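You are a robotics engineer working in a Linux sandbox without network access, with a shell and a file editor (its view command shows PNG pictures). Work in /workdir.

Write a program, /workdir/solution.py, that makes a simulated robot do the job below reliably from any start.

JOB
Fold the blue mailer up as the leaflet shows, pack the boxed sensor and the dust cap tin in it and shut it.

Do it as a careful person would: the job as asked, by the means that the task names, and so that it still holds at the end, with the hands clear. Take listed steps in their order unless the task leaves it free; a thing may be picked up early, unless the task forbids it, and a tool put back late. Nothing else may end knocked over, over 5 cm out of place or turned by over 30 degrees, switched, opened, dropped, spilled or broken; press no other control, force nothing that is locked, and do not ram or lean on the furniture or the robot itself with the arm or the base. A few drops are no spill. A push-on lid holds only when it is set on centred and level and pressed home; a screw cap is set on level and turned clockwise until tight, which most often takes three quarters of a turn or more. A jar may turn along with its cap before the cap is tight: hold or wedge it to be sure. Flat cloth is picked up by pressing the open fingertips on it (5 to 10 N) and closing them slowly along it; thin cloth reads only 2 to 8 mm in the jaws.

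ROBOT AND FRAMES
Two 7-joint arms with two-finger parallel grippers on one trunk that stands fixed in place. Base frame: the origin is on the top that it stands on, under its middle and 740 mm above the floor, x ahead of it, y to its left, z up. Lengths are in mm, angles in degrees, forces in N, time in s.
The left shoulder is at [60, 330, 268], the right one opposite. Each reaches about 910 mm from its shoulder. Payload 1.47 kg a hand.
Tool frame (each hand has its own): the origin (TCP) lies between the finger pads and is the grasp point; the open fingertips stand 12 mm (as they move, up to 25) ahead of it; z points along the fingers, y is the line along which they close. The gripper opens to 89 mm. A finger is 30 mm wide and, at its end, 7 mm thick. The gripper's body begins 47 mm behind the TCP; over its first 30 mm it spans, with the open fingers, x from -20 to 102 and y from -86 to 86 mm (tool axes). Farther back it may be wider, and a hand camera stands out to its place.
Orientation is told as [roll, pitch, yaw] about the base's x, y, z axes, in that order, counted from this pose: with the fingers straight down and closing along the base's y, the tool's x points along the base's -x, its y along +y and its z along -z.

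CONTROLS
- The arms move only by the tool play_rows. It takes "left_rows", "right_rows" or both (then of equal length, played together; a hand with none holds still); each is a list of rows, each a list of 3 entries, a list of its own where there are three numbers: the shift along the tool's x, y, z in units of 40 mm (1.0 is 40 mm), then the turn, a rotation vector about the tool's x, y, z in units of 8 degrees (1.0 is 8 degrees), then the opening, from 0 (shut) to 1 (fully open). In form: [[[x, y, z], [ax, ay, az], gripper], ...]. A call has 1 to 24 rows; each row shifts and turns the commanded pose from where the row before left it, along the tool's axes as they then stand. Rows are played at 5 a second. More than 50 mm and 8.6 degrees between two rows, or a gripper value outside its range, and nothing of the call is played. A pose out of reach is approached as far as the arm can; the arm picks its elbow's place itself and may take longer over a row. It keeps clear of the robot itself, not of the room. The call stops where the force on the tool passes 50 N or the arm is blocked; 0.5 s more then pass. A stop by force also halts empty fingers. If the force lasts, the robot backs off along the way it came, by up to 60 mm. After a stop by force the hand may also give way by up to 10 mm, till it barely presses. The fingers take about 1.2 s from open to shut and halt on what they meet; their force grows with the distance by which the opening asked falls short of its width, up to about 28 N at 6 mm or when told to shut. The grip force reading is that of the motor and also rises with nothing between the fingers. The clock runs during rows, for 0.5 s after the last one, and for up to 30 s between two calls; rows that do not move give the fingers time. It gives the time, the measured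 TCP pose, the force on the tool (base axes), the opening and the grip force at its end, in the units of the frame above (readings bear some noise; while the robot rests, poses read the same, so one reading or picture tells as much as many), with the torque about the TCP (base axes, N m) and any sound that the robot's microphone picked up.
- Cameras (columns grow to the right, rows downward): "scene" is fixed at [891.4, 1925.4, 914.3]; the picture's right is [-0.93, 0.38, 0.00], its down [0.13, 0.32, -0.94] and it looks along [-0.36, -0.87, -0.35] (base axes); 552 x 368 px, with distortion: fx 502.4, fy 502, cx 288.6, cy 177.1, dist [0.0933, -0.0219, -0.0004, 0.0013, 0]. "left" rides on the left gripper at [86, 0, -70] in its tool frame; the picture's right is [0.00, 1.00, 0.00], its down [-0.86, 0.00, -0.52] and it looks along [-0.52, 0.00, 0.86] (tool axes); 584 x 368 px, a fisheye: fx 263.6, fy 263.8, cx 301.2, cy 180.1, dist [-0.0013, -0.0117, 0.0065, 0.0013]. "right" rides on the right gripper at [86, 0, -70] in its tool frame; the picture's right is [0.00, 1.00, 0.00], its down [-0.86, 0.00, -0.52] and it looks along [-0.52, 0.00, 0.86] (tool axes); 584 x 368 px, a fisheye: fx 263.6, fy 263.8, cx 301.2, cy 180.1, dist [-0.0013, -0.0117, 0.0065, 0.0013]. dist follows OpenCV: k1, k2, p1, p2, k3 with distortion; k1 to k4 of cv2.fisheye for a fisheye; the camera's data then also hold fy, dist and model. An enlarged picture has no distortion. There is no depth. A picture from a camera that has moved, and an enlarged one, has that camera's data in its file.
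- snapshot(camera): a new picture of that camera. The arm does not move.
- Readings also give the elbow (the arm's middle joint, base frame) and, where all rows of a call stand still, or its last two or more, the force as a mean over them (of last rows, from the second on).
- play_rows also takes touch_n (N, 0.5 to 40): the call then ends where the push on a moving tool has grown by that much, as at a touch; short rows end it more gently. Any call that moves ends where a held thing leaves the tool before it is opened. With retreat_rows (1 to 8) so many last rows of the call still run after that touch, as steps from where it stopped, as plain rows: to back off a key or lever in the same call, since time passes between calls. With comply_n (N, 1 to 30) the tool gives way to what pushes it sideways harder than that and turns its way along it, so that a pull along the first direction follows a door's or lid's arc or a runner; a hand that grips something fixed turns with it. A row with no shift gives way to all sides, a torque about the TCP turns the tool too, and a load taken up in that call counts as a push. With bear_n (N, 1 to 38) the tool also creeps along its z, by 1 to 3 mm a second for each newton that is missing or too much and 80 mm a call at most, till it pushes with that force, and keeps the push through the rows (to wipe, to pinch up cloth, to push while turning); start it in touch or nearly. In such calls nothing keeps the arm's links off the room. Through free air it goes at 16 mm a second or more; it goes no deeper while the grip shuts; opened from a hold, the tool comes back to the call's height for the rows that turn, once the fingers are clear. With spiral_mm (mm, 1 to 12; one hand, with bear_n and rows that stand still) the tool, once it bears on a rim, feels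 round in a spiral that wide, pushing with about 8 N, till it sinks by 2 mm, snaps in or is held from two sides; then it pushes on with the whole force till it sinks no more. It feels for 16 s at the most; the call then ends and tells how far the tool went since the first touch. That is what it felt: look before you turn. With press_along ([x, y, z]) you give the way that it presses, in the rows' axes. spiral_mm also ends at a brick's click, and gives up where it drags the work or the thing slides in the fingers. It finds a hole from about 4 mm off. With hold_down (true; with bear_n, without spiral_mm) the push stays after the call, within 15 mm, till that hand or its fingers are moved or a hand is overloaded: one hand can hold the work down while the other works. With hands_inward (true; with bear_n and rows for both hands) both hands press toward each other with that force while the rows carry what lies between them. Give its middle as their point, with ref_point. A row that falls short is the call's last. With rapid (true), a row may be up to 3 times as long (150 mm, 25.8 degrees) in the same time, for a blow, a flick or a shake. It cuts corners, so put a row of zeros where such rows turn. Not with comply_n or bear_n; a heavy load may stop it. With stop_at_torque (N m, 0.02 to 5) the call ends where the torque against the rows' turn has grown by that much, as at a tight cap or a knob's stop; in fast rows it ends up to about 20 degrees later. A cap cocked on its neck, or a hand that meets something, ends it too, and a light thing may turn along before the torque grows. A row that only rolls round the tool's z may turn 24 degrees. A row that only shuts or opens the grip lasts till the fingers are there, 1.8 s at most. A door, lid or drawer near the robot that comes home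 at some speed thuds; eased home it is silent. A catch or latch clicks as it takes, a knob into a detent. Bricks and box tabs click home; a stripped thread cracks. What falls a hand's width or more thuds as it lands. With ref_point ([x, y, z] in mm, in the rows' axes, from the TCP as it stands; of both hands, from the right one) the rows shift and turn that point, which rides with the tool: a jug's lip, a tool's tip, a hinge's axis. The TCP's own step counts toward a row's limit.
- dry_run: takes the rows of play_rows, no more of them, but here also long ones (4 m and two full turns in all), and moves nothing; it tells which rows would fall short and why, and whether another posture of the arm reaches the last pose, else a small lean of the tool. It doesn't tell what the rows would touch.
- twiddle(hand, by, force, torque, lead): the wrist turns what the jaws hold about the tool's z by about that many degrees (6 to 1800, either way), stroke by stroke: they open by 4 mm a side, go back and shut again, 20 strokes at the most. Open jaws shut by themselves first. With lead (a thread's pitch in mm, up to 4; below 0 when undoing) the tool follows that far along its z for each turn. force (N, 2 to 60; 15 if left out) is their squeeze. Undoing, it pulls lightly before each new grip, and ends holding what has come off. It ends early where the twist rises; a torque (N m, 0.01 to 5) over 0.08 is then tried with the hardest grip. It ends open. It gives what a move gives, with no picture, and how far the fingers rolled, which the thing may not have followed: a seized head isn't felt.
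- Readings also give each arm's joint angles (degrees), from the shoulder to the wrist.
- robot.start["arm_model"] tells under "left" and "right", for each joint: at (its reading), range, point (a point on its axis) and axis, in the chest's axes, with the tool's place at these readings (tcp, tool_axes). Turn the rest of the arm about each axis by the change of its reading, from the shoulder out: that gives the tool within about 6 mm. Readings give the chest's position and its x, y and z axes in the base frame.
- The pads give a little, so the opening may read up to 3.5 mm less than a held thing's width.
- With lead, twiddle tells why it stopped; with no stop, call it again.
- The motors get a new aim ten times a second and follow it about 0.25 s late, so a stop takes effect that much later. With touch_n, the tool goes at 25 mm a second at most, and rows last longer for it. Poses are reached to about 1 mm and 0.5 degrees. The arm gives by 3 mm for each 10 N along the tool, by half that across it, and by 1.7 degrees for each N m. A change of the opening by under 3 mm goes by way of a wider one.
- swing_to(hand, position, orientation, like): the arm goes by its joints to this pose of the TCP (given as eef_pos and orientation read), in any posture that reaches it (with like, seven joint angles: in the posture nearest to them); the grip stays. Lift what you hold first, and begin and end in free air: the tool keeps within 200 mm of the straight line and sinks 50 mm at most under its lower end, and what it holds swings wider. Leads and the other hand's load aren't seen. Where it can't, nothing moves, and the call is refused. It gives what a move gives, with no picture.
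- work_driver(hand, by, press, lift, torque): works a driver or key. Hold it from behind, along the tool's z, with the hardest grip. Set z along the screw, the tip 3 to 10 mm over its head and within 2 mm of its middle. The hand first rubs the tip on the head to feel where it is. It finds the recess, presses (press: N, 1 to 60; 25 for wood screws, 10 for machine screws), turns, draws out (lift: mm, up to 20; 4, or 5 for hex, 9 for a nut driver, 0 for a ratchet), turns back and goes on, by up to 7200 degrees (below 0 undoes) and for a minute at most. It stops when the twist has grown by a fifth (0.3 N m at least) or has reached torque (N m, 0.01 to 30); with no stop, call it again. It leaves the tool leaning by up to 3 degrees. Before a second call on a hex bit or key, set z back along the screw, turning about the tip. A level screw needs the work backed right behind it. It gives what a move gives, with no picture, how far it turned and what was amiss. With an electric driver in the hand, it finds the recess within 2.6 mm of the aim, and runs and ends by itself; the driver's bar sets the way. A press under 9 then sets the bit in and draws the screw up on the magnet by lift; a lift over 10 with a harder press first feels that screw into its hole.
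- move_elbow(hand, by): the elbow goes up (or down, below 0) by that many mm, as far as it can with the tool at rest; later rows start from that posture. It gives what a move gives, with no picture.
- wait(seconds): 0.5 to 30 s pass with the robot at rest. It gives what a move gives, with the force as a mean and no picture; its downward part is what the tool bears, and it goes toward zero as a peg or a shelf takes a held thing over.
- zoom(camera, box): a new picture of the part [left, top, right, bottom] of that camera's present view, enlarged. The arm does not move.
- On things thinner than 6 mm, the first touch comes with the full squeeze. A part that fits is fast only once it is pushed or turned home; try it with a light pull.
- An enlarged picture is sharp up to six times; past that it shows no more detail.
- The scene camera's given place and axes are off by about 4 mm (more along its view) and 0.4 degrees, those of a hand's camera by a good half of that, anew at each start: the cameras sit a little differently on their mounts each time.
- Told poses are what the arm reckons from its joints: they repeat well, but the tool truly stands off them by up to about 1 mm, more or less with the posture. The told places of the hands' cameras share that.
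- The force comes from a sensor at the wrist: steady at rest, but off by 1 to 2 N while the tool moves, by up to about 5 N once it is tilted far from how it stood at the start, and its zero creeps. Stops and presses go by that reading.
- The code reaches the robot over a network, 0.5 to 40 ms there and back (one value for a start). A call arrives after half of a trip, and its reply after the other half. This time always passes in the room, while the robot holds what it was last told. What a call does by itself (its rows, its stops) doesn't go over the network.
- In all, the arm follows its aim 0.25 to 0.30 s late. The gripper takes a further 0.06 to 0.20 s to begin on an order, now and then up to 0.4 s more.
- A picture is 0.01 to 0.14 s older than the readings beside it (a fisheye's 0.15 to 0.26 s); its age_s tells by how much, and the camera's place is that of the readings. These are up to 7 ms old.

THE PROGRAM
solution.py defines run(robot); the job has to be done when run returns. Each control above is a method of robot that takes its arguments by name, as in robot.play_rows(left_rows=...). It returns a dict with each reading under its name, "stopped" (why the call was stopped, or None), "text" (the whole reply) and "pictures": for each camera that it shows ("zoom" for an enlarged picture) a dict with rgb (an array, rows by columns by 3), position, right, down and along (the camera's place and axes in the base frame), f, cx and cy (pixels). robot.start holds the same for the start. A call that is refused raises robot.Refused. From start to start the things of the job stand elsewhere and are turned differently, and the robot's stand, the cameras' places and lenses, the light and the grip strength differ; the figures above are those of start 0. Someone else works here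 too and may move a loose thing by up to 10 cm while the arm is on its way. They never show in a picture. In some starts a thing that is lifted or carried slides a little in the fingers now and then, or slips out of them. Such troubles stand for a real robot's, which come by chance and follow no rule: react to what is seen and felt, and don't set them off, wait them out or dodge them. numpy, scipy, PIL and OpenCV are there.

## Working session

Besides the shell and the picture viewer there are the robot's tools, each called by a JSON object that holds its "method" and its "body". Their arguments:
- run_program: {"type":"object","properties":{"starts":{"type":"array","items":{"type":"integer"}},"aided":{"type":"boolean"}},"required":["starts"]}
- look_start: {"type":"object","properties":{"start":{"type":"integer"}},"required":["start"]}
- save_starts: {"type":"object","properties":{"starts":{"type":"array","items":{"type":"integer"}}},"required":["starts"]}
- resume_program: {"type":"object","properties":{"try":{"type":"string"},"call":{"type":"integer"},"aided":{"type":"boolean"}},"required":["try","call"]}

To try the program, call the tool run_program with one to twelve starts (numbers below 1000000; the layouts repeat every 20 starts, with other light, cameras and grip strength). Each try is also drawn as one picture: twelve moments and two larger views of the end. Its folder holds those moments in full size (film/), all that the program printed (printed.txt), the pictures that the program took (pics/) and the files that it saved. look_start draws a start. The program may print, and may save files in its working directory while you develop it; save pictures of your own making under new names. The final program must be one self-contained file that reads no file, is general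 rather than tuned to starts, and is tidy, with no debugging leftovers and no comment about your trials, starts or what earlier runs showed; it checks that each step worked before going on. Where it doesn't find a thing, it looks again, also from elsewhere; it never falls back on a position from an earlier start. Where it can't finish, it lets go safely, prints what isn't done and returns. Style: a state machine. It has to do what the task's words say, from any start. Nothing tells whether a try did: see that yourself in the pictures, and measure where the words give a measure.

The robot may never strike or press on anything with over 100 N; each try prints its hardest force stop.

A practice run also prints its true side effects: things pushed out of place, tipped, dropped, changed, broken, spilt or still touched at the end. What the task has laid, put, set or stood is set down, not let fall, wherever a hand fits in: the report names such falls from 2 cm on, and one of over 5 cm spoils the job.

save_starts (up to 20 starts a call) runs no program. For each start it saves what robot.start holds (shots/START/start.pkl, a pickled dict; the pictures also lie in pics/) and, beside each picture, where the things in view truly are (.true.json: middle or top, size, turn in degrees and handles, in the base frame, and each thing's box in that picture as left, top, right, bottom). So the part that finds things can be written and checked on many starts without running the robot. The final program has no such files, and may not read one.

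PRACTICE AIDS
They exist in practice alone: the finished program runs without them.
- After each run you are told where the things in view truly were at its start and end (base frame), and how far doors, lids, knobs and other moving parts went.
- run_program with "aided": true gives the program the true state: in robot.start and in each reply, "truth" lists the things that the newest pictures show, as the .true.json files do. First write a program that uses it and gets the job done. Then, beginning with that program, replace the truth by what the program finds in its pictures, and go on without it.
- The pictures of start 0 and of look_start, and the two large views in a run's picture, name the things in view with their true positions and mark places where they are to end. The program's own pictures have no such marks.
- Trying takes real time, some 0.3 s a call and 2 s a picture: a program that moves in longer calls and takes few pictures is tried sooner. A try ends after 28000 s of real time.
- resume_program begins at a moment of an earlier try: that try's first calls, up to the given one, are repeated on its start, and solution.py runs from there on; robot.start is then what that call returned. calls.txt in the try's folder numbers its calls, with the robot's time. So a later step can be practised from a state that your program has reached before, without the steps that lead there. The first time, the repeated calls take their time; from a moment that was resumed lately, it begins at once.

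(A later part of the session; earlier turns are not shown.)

```bash
cd /workdir; cat src/d_paths.py; cat src/z_dev.py
```

```text
# ---------------------------------------------------------------- paths in the mailer's frame
# `camera` is +1 or -1 and tells on which side of a leaning hand its camera stands.
# `side` is +1 or -1 for the mailer's side at +x or -x.

FRONT_CREASE = vec(0, -HALF_DEPTH, CARD / 2)
LID_CREASE = vec(0, 53.3, 62.2)   # with the back wall upright


def leaning(point, out, lean, camera, gap, offset=0.0):
    """The hand with its wrist leaning toward `out`, and its fingers opening in that plane.

    `point` lies on the line through the fingertips, `offset` from their middle toward `out`.
    """
    out = unit(out)
    rot = tool_axes(-(sin(lean) * out + cos(lean) * UP), camera * np.cross(UP, out))
    return Pose(vec(*point) - offset * (cos(lean) * out - sin(lean) * UP), rot, gap)


def nodding(out, lean, camera=1):
    """The tool's axes with the wrist leaning toward `out`, and the fingers opening across that."""
    return tool_axes(-(sin(lean) * unit(out) + cos(lean) * UP), camera * unit(out))


def on_flap(crease, out, angle, radius):
    """The place on a raised flap's outer face at `radius` from its crease."""
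    along, normal = out * cos(angle) + UP * sin(angle), out * sin(angle) - UP * cos(angle)
    return crease + radius * along + normal * CARD / 2


def not_below(point, z):
    return vec(point[0], point[1], max(point[2], z))


def backed_off(pose, distance):
    return shifted(pose, -pose.rot[:, 2] * distance)


def pressing(x, y, out, lean, camera):
    """Shut fingers on card that lies on the table."""
    return leaning((x, y, CARD), out, lean, camera, 0, 6)


def viewing(target, azimuth, distance):
    """The hand with its camera looking steeply down at the target."""
    out = vec(cos(azimuth), sin(azimuth), 0)
    rot = tool_axes(-UP * cos(7) + out * sin(7), out)
    eye = target + distance * (out * sin(15) + UP * cos(15))
    return Pose(eye - rot @ CAMERA_SEAT + rot[:, 2] * finger_length(FULL_GAP), rot, FULL_GAP)


def at_front_edge(x, camera, reach, z):
    """The outer pad flat against the front wall's cut edge, `reach` from the crease."""
    return leaning((x, -HALF_DEPTH - reach, z), FRONT, 5, camera, 44, 22)


def front_scoop(x, camera):
    """The outer finger slips under the raised edge and folds the wall past upright; the way back."""
    def under(angle, radius, lean):
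        point = on_flap(FRONT_CREASE + vec(x, 0, 0), FRONT, angle, radius)
        return leaning(not_below(point, 7.5), FRONT, lean, camera, 36, 18)

    fold = [(0, 75, 45), (5, 56, 45), (15, 52, 45), (30, 50, 45), (45, 46, 40), (60, 44, 30),
            (75, 44, 25), (90, 44, 20), (105, 44, 20)]
    back = [(85, 44, 20), (65, 44, 20), (50, 46, 25), (50, 110, 25)]
    return ([shifted(under(0, 80, 45), UP * 20)] + [under(*step) for step in fold],
            [under(*step) for step in back])


# Where along the front wall a hand pinches it.
Grip = namedtuple("Grip", "x camera")


def pinching(grip, wall=90, gap=0):
    """The fingers on both faces of the front wall, which stands at the given angle."""
    pose = leaning((grip.x, -HALF_DEPTH, 35.5), FRONT, 0, grip.camera, gap)
    return swung(pose, rot_x(90 - wall), FRONT_CREASE)


def pinch_path(grip, wall):
    wall = max(50, wall)
    around = pinching(grip, wall, 44)
    return [backed_off(around, 50), around, pinching(grip, wall), pinching(grip)]


def heeled(grip, wall, roll, pitch, pivot):
    """The pinch that tips the whole mailer about a place on the table and so lifts its far parts."""
    pose, crease = pinching(grip, wall), FRONT_CREASE + vec(grip.x, 0, 0)
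    moved = pivot + rot_y(roll) @ rot_x(-pitch) @ (crease - pivot)
    return Pose(moved + rot_y(roll) @ (pose.tip - crease), rot_y(roll) @ pose.rot, 0)


def tilted(roll, pitch, camera):
    return rot_x(-pitch) @ rot_y(roll) @ upright(camera)


def under_lid(angle, x=-50, radius=185):
    """Shut fingers that come from the -x side and bear the lid, which is in line with the back wall."""
    roll, pitch = np.interp(angle, [40, 90, 125], [-50, -35, -10]), np.interp(angle, [40, 90, 140], [0, 15, 20])
    tip = vec(x, HALF_DEPTH + radius * cos(angle), max(8, CARD / 2 + radius * sin(angle)))
    return Pose(tip, tilted(roll, pitch, BACK), 0)


def back_wall_push():
    """Down behind the half raised wall; on the wall itself to far past upright; the way back."""
    def on_wall(angle, radius, pitch):
        rot = tilted(-5, pitch, BACK)
        return Pose(on_flap(vec(0, HALF_DEPTH, CARD / 2), BACK, angle, radius) + rot[:, 0] * 16, rot, 0)

    behind = [(48, 185, 42), (50, 120, 44), (52, 60, 44)]
    push = [(70, 58, 35), (90, 56, 25), (110, 54, 20), (130, 52, 10), (140, 50, 5), (145, 50, 0)]
    return [[on_wall(*step) for step in part] for part in (behind, push, push[-3::-1])]


def from_side(side, x, y, z):
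    """Shut fingers that slant in from the side; the point is on their upper edge."""
    return leaning((side * x, y, z), (side, 0, 0), 50, -side, 0, -6)


def ear_path(side, end):
    """From outside, the fingers sweep the front (end -1) or back ear far in; the way back."""
    def at(x, y, z=14.5):
        return from_side(side, x, end * y, z)

    def on_ear(angle, radius, z=14.5):
        x, y = 85 + radius * cos(angle) + 1.5 * sin(angle), 56 - radius * sin(angle) + 1.5 * cos(angle)
        return at(x, y + (16 if angle < 90 else -16), z)

    fold = [(0, 35), (25, 35), (50, 35), (78, 38), (100, 26, 18), (115, 30, 23), (130, 32, 25),
            (145, 34, 25), (160, 34, 25)]
    back = [(145, 34, 20), (130, 34, 16), (110, 30)]
    return ([at(175, 88, 50), at(150, 88), at(120, 88)] + [on_ear(*step) for step in fold],
            [on_ear(*step) for step in back] + [at(100, 12), at(150, 12, 50)])


def back_wall_nudge(side):
    """The way round behind the lid's wing, and the push that sets the back wall upright."""
    way = [(165, 12, 70), (148, 60, 110), (145, 110, 110), (105, 110, 110), (105, 96, 110)]
    return [from_side(side, *step) for step in way], [from_side(side, 105, 52, 110)]


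def side_wall_paths(side):
    """Under the side flap; up with it; its inner half over the ears; and down inside them."""
    out = vec(side, 0, 0)

    def under(point, lean, gap=0):
        return leaning(not_below(point, 12), out, lean, -side, gap, -gap / 2 - 6)

    entry = [under(out * 240 + UP * 52, 50), under(out * 240, 50), under(out * 196, 50)]
    rise = [under(on_flap(out * HALF_WIDTH + UP * CARD / 2, out, angle, 107), lean)
            for angle, lean in ((12, 50), (25, 50), (40, 50), (55, 45), (70, 35), (85, 25))]
    roll = [under(on_flap(out * 84 + UP * 62.6, out, angle, 44), lean, gap)
            for angle, lean, gap in ((100, 20, 0), (120, 14, 18), (140, 8, 38), (160, 4, 53))]
    tuck = [astride(side, x, z, gap) for x, z, gap in ((99, 64, 53), (97, 54, 48), (94, 40, 42), (91.5, 28, 36))]
    return entry, rise, roll, tuck


def regain_path(side, outer):
    """The open hand comes astride a side wall that has sprung back, and sets it upright again."""
    return [swung(astride(side, 101, z, 56), rot_y(side * (90 - outer) * share), vec(side * HALF_WIDTH, 0, 0))
            for z, share in ((135, 1), (58, 1), (56, 0.5), (54, 0))]


def squeeze_path(side, lean):
    """The hand rights itself as it shuts, so that the inner finger lifts the tabs over the floor."""
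    def at(share, gap):
        return swung(astride(side, 90, 22, gap), rot_y(-side * lean * share), vec(side * 90, 0, 59))

    return [at(1, 38), at(1, 22 + 0.65 * lean), at(0.7, 17 + 0.4 * lean), at(0.35, 12 + 0.2 * lean), at(0, 7)]


def astride(side, x, z, gap):
    """The upright hand over a side wall, its outer pad at x."""
    return leaning((side * x, 0, z), (side, 0, 0), 0, -side, gap, gap / 2)


def sideways(side, lean):
    return tool_axes(vec(-side * sin(lean), 0, -cos(lean)), UP)


def wing_path(side):
    """A finger sweeps the wing forward and in, and the hand squeezes it to the lid; the way back."""
    def at(x, y, gap=56):
        return Pose(LID_CREASE + vec(side * x, y + gap / 2, 55), sideways(side, 70), gap)

    fold = [(175, 44), (110, 44), (110, 4), (107, -18), (99, -33), (86, -38), (72, -38, 46),
            (60, -33, 40), (48, -25, 30), (46, -11.5, 13)]
    back = [(46, -40, 48), (56, -66, 78), (160, -66, 78)]
    return [at(*step) for step in fold], [at(*step) for step in back]


def tuck_path(side):
    """From the side, the hand pinches the tuck flap and bends it forward; the way back."""
    def at(x, angle, gap, give):
        tip = LID_CREASE + rot_x(-give) @ (UP * LID_DEPTH + rot_x(angle) @ vec(side * x, 0, 35))
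        return Pose(tip, rot_x(angle - give) @ sideways(side, 90), gap)

    fold = [(150, 0, 50, 0), (50, 0, 50, 0)] + [(50, a, 0, min(7, a / 6)) for a in range(0, 111, 22)]
    back = [(50, 85, 0, 5), (50, 60, 0, 0), (50, 60, 36, 0), (140, 60, 36, 0)]
    return [at(*step) for step in fold], [at(*step) for step in back]


def on_lid(angle, from_ridge, lean, gap):
    """The back finger on the outside of the lid, which is `angle` forward of upright."""
    point = on_flap(LID_CREASE, BACK, 90 + angle, LID_DEPTH - from_ridge)
    return leaning(point, BACK, lean, 1, gap, gap / 2)


def shut_paths(lid):
    """The open hand takes lid and tuck flap as a V, swings the flap in, and presses the lid home."""
    def on_tuck(angle, radius):
        return on_flap(LID_CREASE + UP * LID_DEPTH, BACK, 90 + angle, radius)

    def front_finger(angle, gap):
        return leaning(on_tuck(angle, 35), BACK, 25, 1, gap, -gap / 2)

    def both(angle, from_ridge, radius):
        back, front = on_flap(LID_CREASE, BACK, 90, LID_DEPTH - from_ridge), on_tuck(angle, radius)
        span = front - back
        return leaning((back + front) / 2, BACK, np.degrees(np.arctan2(span[2], -span[1])), 1,
                       np.linalg.norm(span))

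    catch = [shifted(front_finger(30, 52), (0, 15, 25)), front_finger(30, 52), front_finger(55, 52),
             front_finger(80, 50), both(100, 22, 35), both(118, 25, 33)]
    swing = [swung(catch[-1], rot_x(angle), LID_CREASE) for angle in range(10, 67, 8) if angle > lid]
    home = [(66, 25, -30, 46), (68, 27, -10, 66), (75, 30, 0, 66), (84, 32, 0, 66), (93, 32, 0, 66)]
    return [swung(pose, rot_x(lid), LID_CREASE) for pose in catch], swing, [on_lid(*step) for step in home]


def way_between(start, goal, turn):
    """Places from start to goal; the shift is made early, the turn evenly."""
    share = np.linspace(0, 1, max(int(abs(turn) / 10), 4) + 1)[1:, None]
    return np.hstack([start[:2] + (goal[:2] - start[:2]) * np.minimum(1, 1.5 * share), start[2] + turn * share])


def carry_path(places, grip):
    return [placed(place, [shifted(pinching(grip), UP)])[0] for place in places]




# ======== dev hooks
import builtins,pickle,time,traceback,os,copy
np.set_printoptions(precision=1,suppress=True,linewidth=250)
_log=open('log.txt','w'); _T0=time.time(); D={'calls':0,'truth':{},'fresh':[],'looks':0,'job':None}
def print(*a): builtins.print(*a,file=_log,flush=True)
TN={'front':'front wall','back':'back wall','lid':'lid','tuck':'tuck flap'}
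for _s,_n in(('-','left'),('+','right')):
    TN.update({'front ear'+_s:_n+' front ear','back ear'+_s:_n+' back ear','outer'+_s:_n+' outer wall','top'+_s:_n+' wall top','inner'+_s:_n+' inner wall','wing'+_s:_n+' lid wing'})
def _short(c): return ''.join(w[0] for w in c.split())+(c[-1] if c[-1] in'+-' else '')
_call=Session.call
def call(s,control,**kw):
    try: r=_call(s,control,**kw); D['calls']+=1
    except s.robot.Refused as e:
        print('    refused',control,str(e)[:100],kw.get('hand'),np.round(kw.get('position',[0])),np.round(kw.get('like',[0]))); raise
    if 'truth' in r and control=='snapshot':
        tr=r['truth']; tr=tr.get('things',tr) if isinstance(tr,dict) else tr
        for t in tr: n=t['name'].replace('blue mailer ',''); D['truth'][n]=t; D['fresh'].append(n)
    where=lambda:'/'.join(f.name for f in traceback.extract_stack()[:-2] if f.name not in('call','play','move','run','work','<module>','step','f','_run_code','_run_module_as_main'))[-60:]
    if r.get('stopped') and not('touch_n' in kw): print('    STOP',r['t'],r['stopped'][:70],where())
    if 'out of reach' in r.get('text',''): print('    REACH',r['t'],where(),[l[:200] for l in r['text'].split('\n') if 'reach' in l],[np.round(r[h+'_joint angles']) for h in('left','right') if h+'_rows' in kw],[np.round(r[h+'_eef_pos']) for h in('left','right') if h+'_rows' in kw])
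    m=re.search(r'heard:(.*)',r.get('text',''))
    if m: print('    heard',r['t'],m.group(1)[:60])
    if VERBOSE==2 and control!='snapshot': print(f"    {control} t{r['t']} L{np.round(r['left_force'])} z{r['left_eef_pos'][2]} R{np.round(r['right_force'])} z{r['right_eef_pos'][2]}",where()[-28:],[l[:150] for l in r['text'].split('\n') if 'bear' in l or 'push' in l or 'press' in l])
    elif control=='play_rows':
        h='left' if 'left_rows' in kw else 'right'; F=np.array(r[h+'_force'])
        if VERBOSE or (np.linalg.norm(F)>32 and 'bear_n' not in kw): print(f"    {h[0]} t{r['t']} F{F.round()} gap{r[h+'_finger_gap']}",where())
    return r
Session.call=call
_snap=Workbench.snap
def snap(s,hands=None): D['fresh']=[]; return _snap(s,hands)
Workbench.snap=snap
def tplace(n): t=D['truth'][n]; return vec(*t['centre'][:2],t['yaw'])
_fit=fit_mailer
def fit_mailer(views,shape,spread,hands=()):
    f=_fit(views,shape,spread,hands); D['looks']+=1; j=D['job']; T=D['truth']; fr=D['fresh']
    e=''
    if 'blue mailer' in fr or 'inside' in fr:
        if 'blue mailer' in fr:
            p=tplace('blue mailer'); e=f"err{np.r_[to_local(p,(*f.shape[:2],0))[:2],wrap(f.shape[2]-p[2])]}"+(f" tilt{T['blue mailer']['tilt']}" if T['blue mailer'].get('tilt') else '')
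    seen=D.setdefault('seen',{}); cur={c:(a,T[TN[c]]['now'] if TN[c] in fr else seen.get(c,(0,0))[1]) for c,a in zip(CREASES,f.shape[3:])}
    ch={c:v for c,v in cur.items() if abs(v[0]-seen.get(c,(0,0))[0])>4 or abs(v[1]-seen.get(c,(0,0))[1])>2}; seen.update(ch)
    ang=' '.join(f"{_short(c)}{a:.0f}/{t:.0f}" if TN[c] in fr else f"{_short(c)}{a:.0f}" for c,(a,t) in ch.items())
    print(f"  L{D['looks']} t{j.session.reading['t']:.0f} {f.shape[:3].round()} {e} ag{f.agreement:.2f} o{f.overlap:.0f} d{f.doubt[:2].max():.1f} {ang}")
    pickle.dump(([(v.hand.side,v.picture,v.tool,v.hand.mount_error) for v in views],shape,spread,f.shape,{n:T[n] for n in fr}),open(f"look{D['looks']}.pkl",'wb'))
    return f
_fi=fit_item
def fit_item(view,item,guess,foot=0.0):
    p,sh=_fi(view,item,guess,foot); t=D['truth'].get(item.name) if item.name in D['fresh'] else None
    print(f"  item {item.name} {p.round()} share{sh:.2f}",f"err{(p-tplace(item.name))[:2]} z{t['centre'][2]} tilt{t['tilt']}" if t else '',f"in box {to_local(D['job'].mailer.place,(*p[:2],0))[:2]}" if foot else ''); return p,sh
def peek(tag):
    j=D['job']; D['fresh']=[]; j.session.call('snapshot',camera='scene'); T=D['truth']; fr=D['fresh']
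    b=f"{tplace('blue mailer').round()}" if 'blue mailer' in fr else ''
    last=D.setdefault('last',{}); now={c:T[TN[c]]['now'] for c in CREASES if TN[c] in fr}; ch={c:a for c,a in now.items() if abs(a-last.get(c,0))>1.5}; last.update(ch)
    if 'blue mailer' in fr and T['blue mailer'].get('tilt'): b+=f" tilt{T['blue mailer']['tilt']}"
    if b==last.get('b'): b=''
    else: last['b']=b
    print(f"   <{tag}> t{j.session.reading['t']:.0f} {b}",' '.join(f"{_short(c)}{a:.0f}" for c,a in ch.items()))
def _peeked(fn):
    def f(h,*a,**k):
        c=traceback.extract_stack()[-2]
        if c.name in PEEK and fn.__name__=='move' and any(w in c.line for w in SPLIT):
            path=list(a[0]); k.pop('touch_n',0) if 'NOTOUCH' in SPLIT else 0
            for i,p in enumerate(path):
                kk=dict(k)
                if i<len(path)-1: kk.pop('rest',0)
                r=fn(h,[p],*a[1:],**kk); peek(f"{c.line[10:24]}#{i} F{(h.read('force')@rot_z(D['job'].mailer.place[2])).round()} O{(h.other.read('force')@rot_z(D['job'].mailer.place[2])).round()} g{h.measured.gap:.0f}")
                if r: break
            return r
        r=fn(h,*a,**k)
        if c.name in PEEK: peek(f"{c.line[5:34]} F{(h.read('force')@rot_z(D['job'].mailer.place[2])).round()} O{(h.other.read('force')@rot_z(D['job'].mailer.place[2])).round()} g{h.measured.gap:.0f} z{h.measured.tip[2]:.0f}")
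        return r
    return f
Hand.move=_peeked(Hand.move); Hand.press_down=_peeked(Hand.press_down); Hand.bear=_peeked(Hand.bear)
_travel=Hand.travel
def travel(h,path,height):
    if VERBOSE: 
        p=h.plan([opened(at_height(path[0],max(height,path[0].tip[2])),h.gap)]+list(path),h.other.posture); print('    travel',h.side,h.pose.tip,h.posture[0].round(),'->',path[0].tip,round(p.score),None if p.postures is None else p.postures[0].round())
    _travel(h,path,height)
    if VERBOSE: print('    arrived',h.posture[0].round())
Hand.travel=travel
def _wrap_state(name,fn):
    def step(job,*a):
        print(f"== {name} call{D['calls']} t{job.session.reading['t']} real{time.time()-_T0:.0f}")
        if not FAKE:
            s=job.session; keep=s.robot; s.robot=None; v=job.views; job.views=[]; rd=s.reading; s.reading={k:x for k,x in rd.items() if k not in('pictures','truth')}
            save_state(job,name); s.robot=keep; job.views=v; s.reading=rd
        if name in STOP_AT: raise SystemExit
        return fn(job,*a)
    return step
class _P(pickle.Pickler):
    def persistent_id(s,o): return o.__name__ if isinstance(o,type) and globals().get(o.__name__) is o and o.__module__==__name__ else None
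class _U(pickle.Unpickler):
    def persistent_load(s,n): return globals()[n]
def save_state(job,name):
    with open(f"state{D['calls']}.pkl",'wb') as f: _P(f).dump((job,name))
for _n,(_f,_a,_x) in list(STATES.items()): STATES[_n]=(_wrap_state(_n,_f),_a,_x)
def run(robot):
    if 'arm_model' in robot.start and not RESUME: job,state=Job(robot),'find the things'
    else:
        opts=[(_U(open(f'/workdir/runs/{r}/state{n}.pkl','rb')).load(),n) for r,n in RESUME]
        (job,state),D['calls']=min(opts,key=lambda o:abs(o[0][0].session.reading['t']-robot.start['t'])); job.session.robot=robot; job.__dict__.setdefault('front_rest',89); job.retry=0
    D['job']=job
    try: work(job,state)
    except SystemExit: pass
    except Exception: print(traceback.format_exc())
    print('end t',job.session.reading['t'],'real',round(time.time()-_T0))
```

```bash
cd /workdir; sed -n 1,420p src/e_job.py
```

```text
# ---------------------------------------------------------------- the job

# Where the mailer is worked on, which hand holds its front wall there, and how.
Station = namedtuple("Station", "place holder grip")
WALL_STATION = Station(vec(275, 110, 185), "left", Grip(-40, -1))
SIDE_STATIONS = {-1: Station(vec(260, 30, 110), "left", Grip(55, 1)),
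                 1: Station(vec(260, -30, 70), "right", Grip(-55, -1))}
LID_STATIONS = {1: Station(vec(270, -80, 60), "right", Grip(0, -1)),
                -1: Station(vec(270, 80, 120), "left", Grip(0, 1))}
LIFT_PLACE = vec(260, 80, 100)
PARKING = {SENSOR.name: vec(295, -280), TIN.name: vec(290, -370)}
SENSOR_SPOT, TIN_SPOT = vec(-37, 0), vec(29, 1)
GOOD_SCORE, FAIR_SCORE = 15, 2
HOLD_FORCE, DRAG_FORCE = 27, 12
SIDE_CREASES = ("outer", "top", "inner")

Hold = namedtuple("Hold", "hand grip place")
# Where an item is carried: the tool's axes there, the way, how high it is lifted and where it lands.
Goal = namedtuple("Goal", "rot way lift floor")


def partner(item):
    return TIN if item is SENSOR else SENSOR


def suffix(side):
    return "+" if side > 0 else "-"


class Workbench:
    """Both hands, what they know of the things, and the skills that several steps share."""

    def __init__(self, robot):
        self.session = Session(robot)
        self.left, self.right = self.hands = Hand(self.session, "left"), Hand(self.session, "right")
        self.left.other, self.right.other = self.right, self.left
        self.mailer = self.table = self.bare = self.hold = None
        self.items = {}
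        self.views = []
        self.front_rest = 50
        self.retry = 0

    # ---- moving

    @property
    def clear_height(self):
        return 350 if self.mailer is None else max(130, self.mailer.outline()[:, 2].max() + 80)

    def is_holding(self, hand):
        return self.hold is not None and self.hold.hand is hand

    def stand_back(self, hand, path=()):
        """Takes the hand out to its side, clear of the path, where its camera overlooks the table."""
        for x, y in ((290, 480), (160, 630)):
            rest = Pose(vec(x, y * hand.sign, 340), upright((cos(20), sin(20) * hand.sign, 0)), FULL_GAP)
            if all(np.hypot(*(pose.tip - pose.rot[:, 2] * back - rest.tip)[:2]) > 260
                   for pose in path for back in (0, WRIST)):
                break
        if np.linalg.norm(hand.pose.tip - rest.tip) > 10:
            hand.travel([rest], self.clear_height)

    def go(self, hand, path):
        """Brings the hand to the start of the path; the other one makes room unless it holds."""
        if not self.is_holding(hand.other):
            self.stand_back(hand.other, path)
        hand.travel(path, self.clear_height)

    def approach(self, hand, path):
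        """Like go, but a hand that is already near goes straight."""
        if np.linalg.norm(hand.pose.tip - path[0].tip) < 130:
            hand.move(path[:1])
        else:
            self.go(hand, path)

    def withdraw(self):
        """Opens the hands a little and draws them back and up, wherever they are."""
        if self.hold:
            self.hold = None
            self.mailer.expect("front", self.front_rest, 15)
        for hand in self.hands:
            hand.take_readings()
            if hand.pose.tip[2] > self.clear_height - 10:
                continue
            away = unit((hand.pose.tip - hand.rot[:, 2] * 100 - to_base(self.mailer.place, (0, 30, 0))) * (1, 1, 0))
            try:
                hand.grip(min(FULL_GAP, hand.measured.gap + 16) if hand.measured.gap > 1.5 else 0)
                out = backed_off(hand.pose, 45)
                hand.move([out, shifted(out, away * 50 + UP * 40)])
            except Trouble:
                continue

    # ---- looking

    def snap(self, hands=None):
        self.session.wait(0.5)
        self.views = [View(hand, self.session.call("snapshot", camera=hand.side)["pictures"][hand.side])
                      for hand in hands or self.hands]
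        return self.views

    def look(self, moved=8, tolerance=2.0):
        """Fits the mailer to both cameras' present views. False if they don't pin it down."""
        views = self.snap()
        for spread in (moved, 30, 70):
            fit = fit_mailer(views, self.mailer.shape, np.r_[spread, spread, spread / 3, self.mailer.slack])
            if fit.agreement > 0.55:
                self.mailer.shape = fit.shape
                return fit.doubt[:2].max() < tolerance
        return False

    def decide(self, guesses, moved=8):
        """Takes, of several guesses at some creases' angles, the one that explains the views best."""
        views, fits = self.snap(), []
        for guess in guesses:
            self.mailer.expect_all(guess)
            fit = fit_mailer(views, self.mailer.shape, np.r_[moved, moved, moved / 3, self.mailer.slack])
            fits.append((fit.overlap, fit.shape, self.mailer.slack.copy()))
        _, self.mailer.shape, self.mailer.slack = max(fits, key=first)

    def viewpoints(self, hand, azimuths, distance):
        """Poses within reach from which the hand's camera sees the mailer, one for each azimuth."""
        middle = to_base(self.mailer.place, (0, 25, 0))
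        for azimuth in azimuths:
            for aside in (0, 100, 200):
                pose = viewing(middle + vec(0, aside * hand.sign, 0), azimuth, distance)
                if hands_gap([pose], [hand.other.pose]) > 60 and hand.plan([pose], hand.other.posture).score > 12:
                    yield pose
                    break

    def free_hand(self):
        if self.hold:
            return self.hold.hand.other
        return min(self.hands, key=lambda hand: np.hypot(*(hand.pose.tip - self.mailer.place)[:2]))

    def inspect(self, moved=8, hand=None):
        """Looks at the mailer from close above its front, or else from other sides."""
        hand, front = hand or self.free_hand(), self.mailer.place[2] - 90
        if not self.is_holding(hand.other):
            self.stand_back(hand.other)
        for pose in self.viewpoints(hand, front + vec(0, 45, -45, 90, -90), self.clear_height + 100):
            self.go(hand, [pose])
            if self.look(moved):
                return
        raise Trouble("the mailer is not seen as it should be")

    def locate(self, moved=8):
        if not self.look(moved, tolerance=0.6):
            self.inspect(moved)

    def expect_unmoved(self):
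        before = self.mailer.place
        self.look(4)
        if np.linalg.norm(self.mailer.place - before) > 25:
            raise Trouble("the mailer has been moved")

    def overlooks(self):
        """Views of the whole table, each pair from another place."""
        for x, y in ((330, 260), (260, 170), (300, 420)):
            free = [hand for hand in self.hands if not self.is_holding(hand)]
            for hand in sorted(free, key=lambda hand: -hand.sign * hand.pose.tip[1], reverse=True):
                hand.travel([Pose(vec(x, y * hand.sign, 360), upright((1, 0, 0)), FULL_GAP)], 350)
            yield TableMap(self.snap())

    def spot_item(self, item, table):
        place, score = table.seek_item(item)
        if score > 0.45:
            self.items[item.name] = place
        return score > 0.45

    def seek_item(self, item):
        if not (self.spot_item(item, TableMap(self.views))
                or any(self.spot_item(item, table) for table in self.overlooks())):
            raise Trouble(f"the {item.name} is nowhere to be seen")

    def refine_item(self, item, view):
        """Measures the item in a close view. False if it is not about where it was thought."""
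        guess = self.items[item.name]
        on_card = np.linalg.norm(self.mailer.outline()[:, :2] - guess[:2], axis=1).min() < 15 or self.is_inside(item)
        place, share = fit_item(view, item, guess, CARD if on_card else 0)
        if share > 0.5:
            self.items[item.name] = place
        return share > 0.5

    def in_mailer(self, item):
        """The item's place in the mailer's frame."""
        place = self.items[item.name]
        return np.r_[to_local(self.mailer.place, (*place[:2], 0))[:2], place[2] - self.mailer.place[2]]

    def is_inside(self, item):
        return (abs(self.in_mailer(item)[:2]) < vec(65, 40)).all()

    def drag(self, goal):
        """One stroke of the open fingertips on the flat blank; it follows them about half the way."""
        start = self.mailer.place
        shift = unit(goal[:2] - start[:2]) * min(130, 1.5 * np.linalg.norm(goal[:2] - start[:2]))
        end = start + np.r_[shift, np.clip(wrap(goal[2] - start[2]), -20, 20)]
        best = (FAIR_SCORE, None, None)
        spots = ((0, 0), (0, -70), (110, 0), (-110, 0), (0, 130))
        for spot, lean, hand, azimuth in product(spots, (0, 15), self.hands, range(0, 360, 90)):
            press = Pose(vec(*spot, CARD + lean / 4), nodding((cos(azimuth), sin(azimuth), 0), lean), 60)
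            path = placed(start, [at_height(press, 50), shifted(press, UP * 4)]) + placed(end, [press])
            best = max(best, (hand.plan(path).score, hand, path), key=first)
            if best[0] > GOOD_SCORE:
                break
        _, hand, path = best
        if hand is None:
            raise Trouble("the blank is out of reach")
        self.go(hand, path)
        self.expect_unmoved()
        hand.move(path[1:2], rest=2)
        hand.bear(DRAG_FORCE)
        hand.move([at_height(path[2], hand.pose.tip[2])], step=8, turn=2)
        hand.move([at_height(hand.pose, 20), at_height(hand.pose, 200)])
        self.mailer.shape[:3] = (start + end) / 2
        self.locate(30)

    # ---- holding the mailer by its front wall

    def pinch(self, hand, grip, places):
        """Pinches the front wall in a posture that can carry the mailer through the places."""
        for _ in range(3):
            path = self.mailer.path(pinch_path(grip, self.mailer["front"]))
            self.go(hand, [shifted(path[0], UP * 30)] + path + carry_path(places, grip))
            before = self.mailer.place
            self.look(4)
            if np.linalg.norm(self.mailer.place - before) < 12:
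                break
        path = self.mailer.path(pinch_path(grip, self.mailer["front"]))
        hand.move(path[:2])
        hand.move(path[2:3], rest=3)
        self.hold = Hold(hand, grip, self.mailer.place)
        if not 1.2 < hand.measured.gap < 6:
            raise Trouble("the front wall is not between the fingers")
        hand.move(path[3:])
        self.mailer.expect("front", 90, 2)

    def carry(self, places):
        """Slides the pinched mailer through the places. False if it did not keep up with the hand."""
        hand, grip, _ = self.hold
        hand.move(carry_path(places, grip), step=25, turn=5)
        self.hold = Hold(hand, grip, places[-1])
        self.move_hold([pinching(grip)])
        self.mailer.shape[:3] = places[-1]
        held = hand.measured.gap > 1.2
        if not held:
            self.mailer.expect("front", 75, 20)
        self.locate(3 if held else 70)
        return held and (abs(self.mailer.place - places[-1]) < vec(6, 6, 3)).all()

    def move_hold(self, path, **options):
        self.hold.hand.move(placed(self.hold.place, path), **options)

    def let_go(self):
        if self.hold:
            hand, ahead = self.hold.hand, rot_z(self.hold.place[2]) @ FRONT
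            hand.grip(24, rest=1)
            hand.move([shifted(hand.pose, UP * 38), shifted(hand.pose, UP * 48 + ahead * 50)])
            self.hold = None
            self.mailer.expect("front", self.front_rest, 4 + (90 - self.front_rest) / 3)

    def legs(self, station):
        """Carries toward the station, the better ones first: hand, grip, places, and whether it ends there."""
        start, holder = self.mailer.place, getattr(self, station.holder)
        short = wrap(station.place[2] - start[2])
        ways = [way_between(start, station.place, turn) for turn in (short, short - np.copysign(360, short))]
        for share, way in product((1, 0.75, 0.5, 0.25), ways):
            if share == 1:
                yield holder, station.grip, way, True
            if np.linalg.norm(way[-1] - start) > 20:
                for hand, x, camera in product((holder, holder.other), (-45, 45), (-1, 1)):
                    yield hand, Grip(x, camera), way[:max(1, int(len(way) * share))], False

    def next_leg(self, station):
        best = (FAIR_SCORE, None)
        for hand, grip, places, last in self.legs(station):
            path = self.mailer.path(pinch_path(grip, self.mailer["front"])) + carry_path(places, grip)
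            best = max(best, (hand.plan(path).score, (hand, grip, places, last)), key=first)
            if best[0] > 3 * FAIR_SCORE:
                break
        if best[1] is None:
            raise Trouble("neither hand can carry the mailer from where it is")
        return best[1]

    def bring_to(self, station):
        """Ends with the mailer held at the station. Gives the hand that is free to work."""
        holder = getattr(self, station.holder)
        if self.hold and self.hold[:2] == (holder, station.grip):
            return holder.other
        for _ in range(5):
            self.let_go()
            self.locate()
            hand, grip, places, last = self.next_leg(station)
            self.pinch(hand, grip, places)
            if self.carry(places) and last:
                return holder.other
        raise Trouble("the mailer does not get to its place")

    # ---- moving the items

    def pick_path(self, item, rot):
        place, low = self.items[item.name], 5.5 + 16 * np.hypot(*rot[:2, 2])
        return [Pose(vec(place[0], place[1], z), rot, gap) for z, gap in
                ((110, 78), (32, 78), (low, 78), (low, item.width - 12))]

    def finger_room(self, item, pose):
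        other = partner(item)
        rim = to_base(self.items[other.name], [(x, y, 0) for x, y in other.outline])
        pads = [at_height(pose, 0).tip + pose.rot[:, 1] * s * 46 + pose.rot[:, 0] * t * 12 for s in (1, -1) for t in (1, -1)]
        return min(distance_to_segment(np.array(pads), a, b).min() for a, b in zip(rim, np.roll(rim, 1, 0)))

    def transfer_path(self, item, turn, goal):
        """Picks the item, turns it by `turn` on the goal's way and sets it down."""
        pick = self.pick_path(item, rot_z(-turn) @ goal.rot)
        low, shut = pick[-1].tip[2], pick[-1].gap
        over = [Pose(vec(x, y, low + goal.lift), goal.rot, shut) for x, y in goal.way]
        down = at_height(over[-1], low + goal.floor - 0.3)
        return pick + [at_height(pick[-1], low + goal.lift)] + over + [down, opened(down, item.width + 6)]

    def plan_transfer(self, item, goals):
        """The hand, turn and goal that suit best. The fingers close across the item's width."""
        options = []
        for hand, goal in product((self.right, self.left), goals):
            along = heading(goal.rot) - self.items[item.name][2]
            for turn in sorted(wrap(along + np.arange(0, 360, 45 if item is TIN else 180)), key=abs):
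                path = self.transfer_path(item, turn, goal)
                score = min(hand.plan(path).score, 3 * (self.finger_room(item, path[2]) - 3))
                options.append((score, hand, turn, goal))
                if score > GOOD_SCORE:
                    return options[-1]
        return max(options, key=first)

    def pick(self, item, goals):
        """Lifts the item. Gives the hand that has it, and its path from there to one of the goals."""
        for _ in range(4):
            score, hand, turn, goal = self.plan_transfer(item, goals)
            if score < 0:
                raise Trouble(f"the {item.name} is out of reach")
            self.go(hand, self.transfer_path(item, turn, goal))
            before = self.items[item.name]
            if not self.refine_item(item, self.snap([hand])[0]):
                self.seek_item(item)
                continue
            change = self.items[item.name] - before
            if np.linalg.norm(change) > 25:
                continue
            path = self.transfer_path(item, turn - change[2], goal)
            hand.move(path[:2])
            if hand.move(path[2:3], step=5, touch_n=12) and hand.measured.tip[2] > path[2].tip[2] + 7:
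                hand.move(path[:1])
                continue
            hand.move(path[3:4], rest=2)
            hand.move(path[4:5], step=25)
            if self.has_item(hand, item):
                return hand, path[4:]
            hand.move(path[:1])
        raise Trouble(f"the {item.name} could not be picked up")

    def carried(self, item, start, end):
        """The item's place after the hand has carried it from one pose to another."""
        return np.r_[end.tip[:2], self.items[item.name][2] + heading(end.rot) - heading(start.rot)]

    def has_item(self, hand, item):
        return abs(hand.measured.gap - item.width) < 6

    def set_down(self, hand, item, above, down, free):
        """False if the item was lost on the way."""
        if not self.has_item(hand, item):
            return False
        hand.move([above, shifted(down, UP * 12)], step=25)
        hand.move([down], step=5, touch_n=8)
        held = self.has_item(hand, item)
        hand.move([at_height(free, hand.pose.tip[2])], rest=2)
        hand.move([at_height(free, 110)])
        return held


class Job(Workbench):
    """The steps of the job. Each one checks its own result and raises Trouble if it is not right."""

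    def survey(self):
        for table in self.overlooks():
            place, score = table.seek_blank()
            if score > 0.4:
                break
        else:
            raise Trouble("the blank is nowhere to be seen")
        self.table, self.mailer, views = table, Mailer(place), list(table.views)
        for hand in (self.right, self.left):
            self.stand_back(hand.other)
            for azimuths in ((-70, -40, -100), (70, 40, 100)):
                for pose in islice(self.viewpoints(hand, azimuths, 380), 1):
                    self.go(hand, [pose])
                    views += self.snap([hand])
        fit = fit_mailer(views, self.mailer.shape, np.r_[10, 10, 5, self.mailer.slack], self.hands)
        if fit.agreement < 0.8:
            raise Trouble("the views of the blank disagree")
        self.mailer.shape = fit.shape
        self.views = views
        self.bare = table.bare()
        for item in (SENSOR, TIN):
            self.seek_item(item)
            self.bare |= np.linalg.norm(table.cells - self.items[item.name][:2], axis=-1) < item.width + 5

    def parking_spot(self, item):
        """The bare place on the table, beside the work and within reach, that suits the item best."""
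        cells, foot = self.table.cells, self.right.arm.foot[:2]
        inland = cv2.distanceTransform(self.bare.astype(np.uint8), cv2.DIST_L2, 3) * TableMap.CELL > 32
        aside = (cells[..., 1] < -278) & (np.linalg.norm(cells - foot, axis=-1) > 190)
        apart = np.linalg.norm(cells - self.items[partner(item).name][:2], axis=-1) > 78
        spots = cells[inland & aside & apart]
        if not len(spots):
            raise Trouble(f"there is no room to set the {item.name} aside")
        return spots[np.argmin(np.linalg.norm(spots - PARKING[item.name], axis=1))]

    def clear_table(self):
        """Sets the sensor and the tin aside, so that the blank has room."""
        def from_partners_spot(item):
            return np.linalg.norm(self.items[item.name][:2] - PARKING[partner(item).name])

        for item in sorted((SENSOR, TIN), key=from_partners_spot):
            spot = self.parking_spot(item)
```

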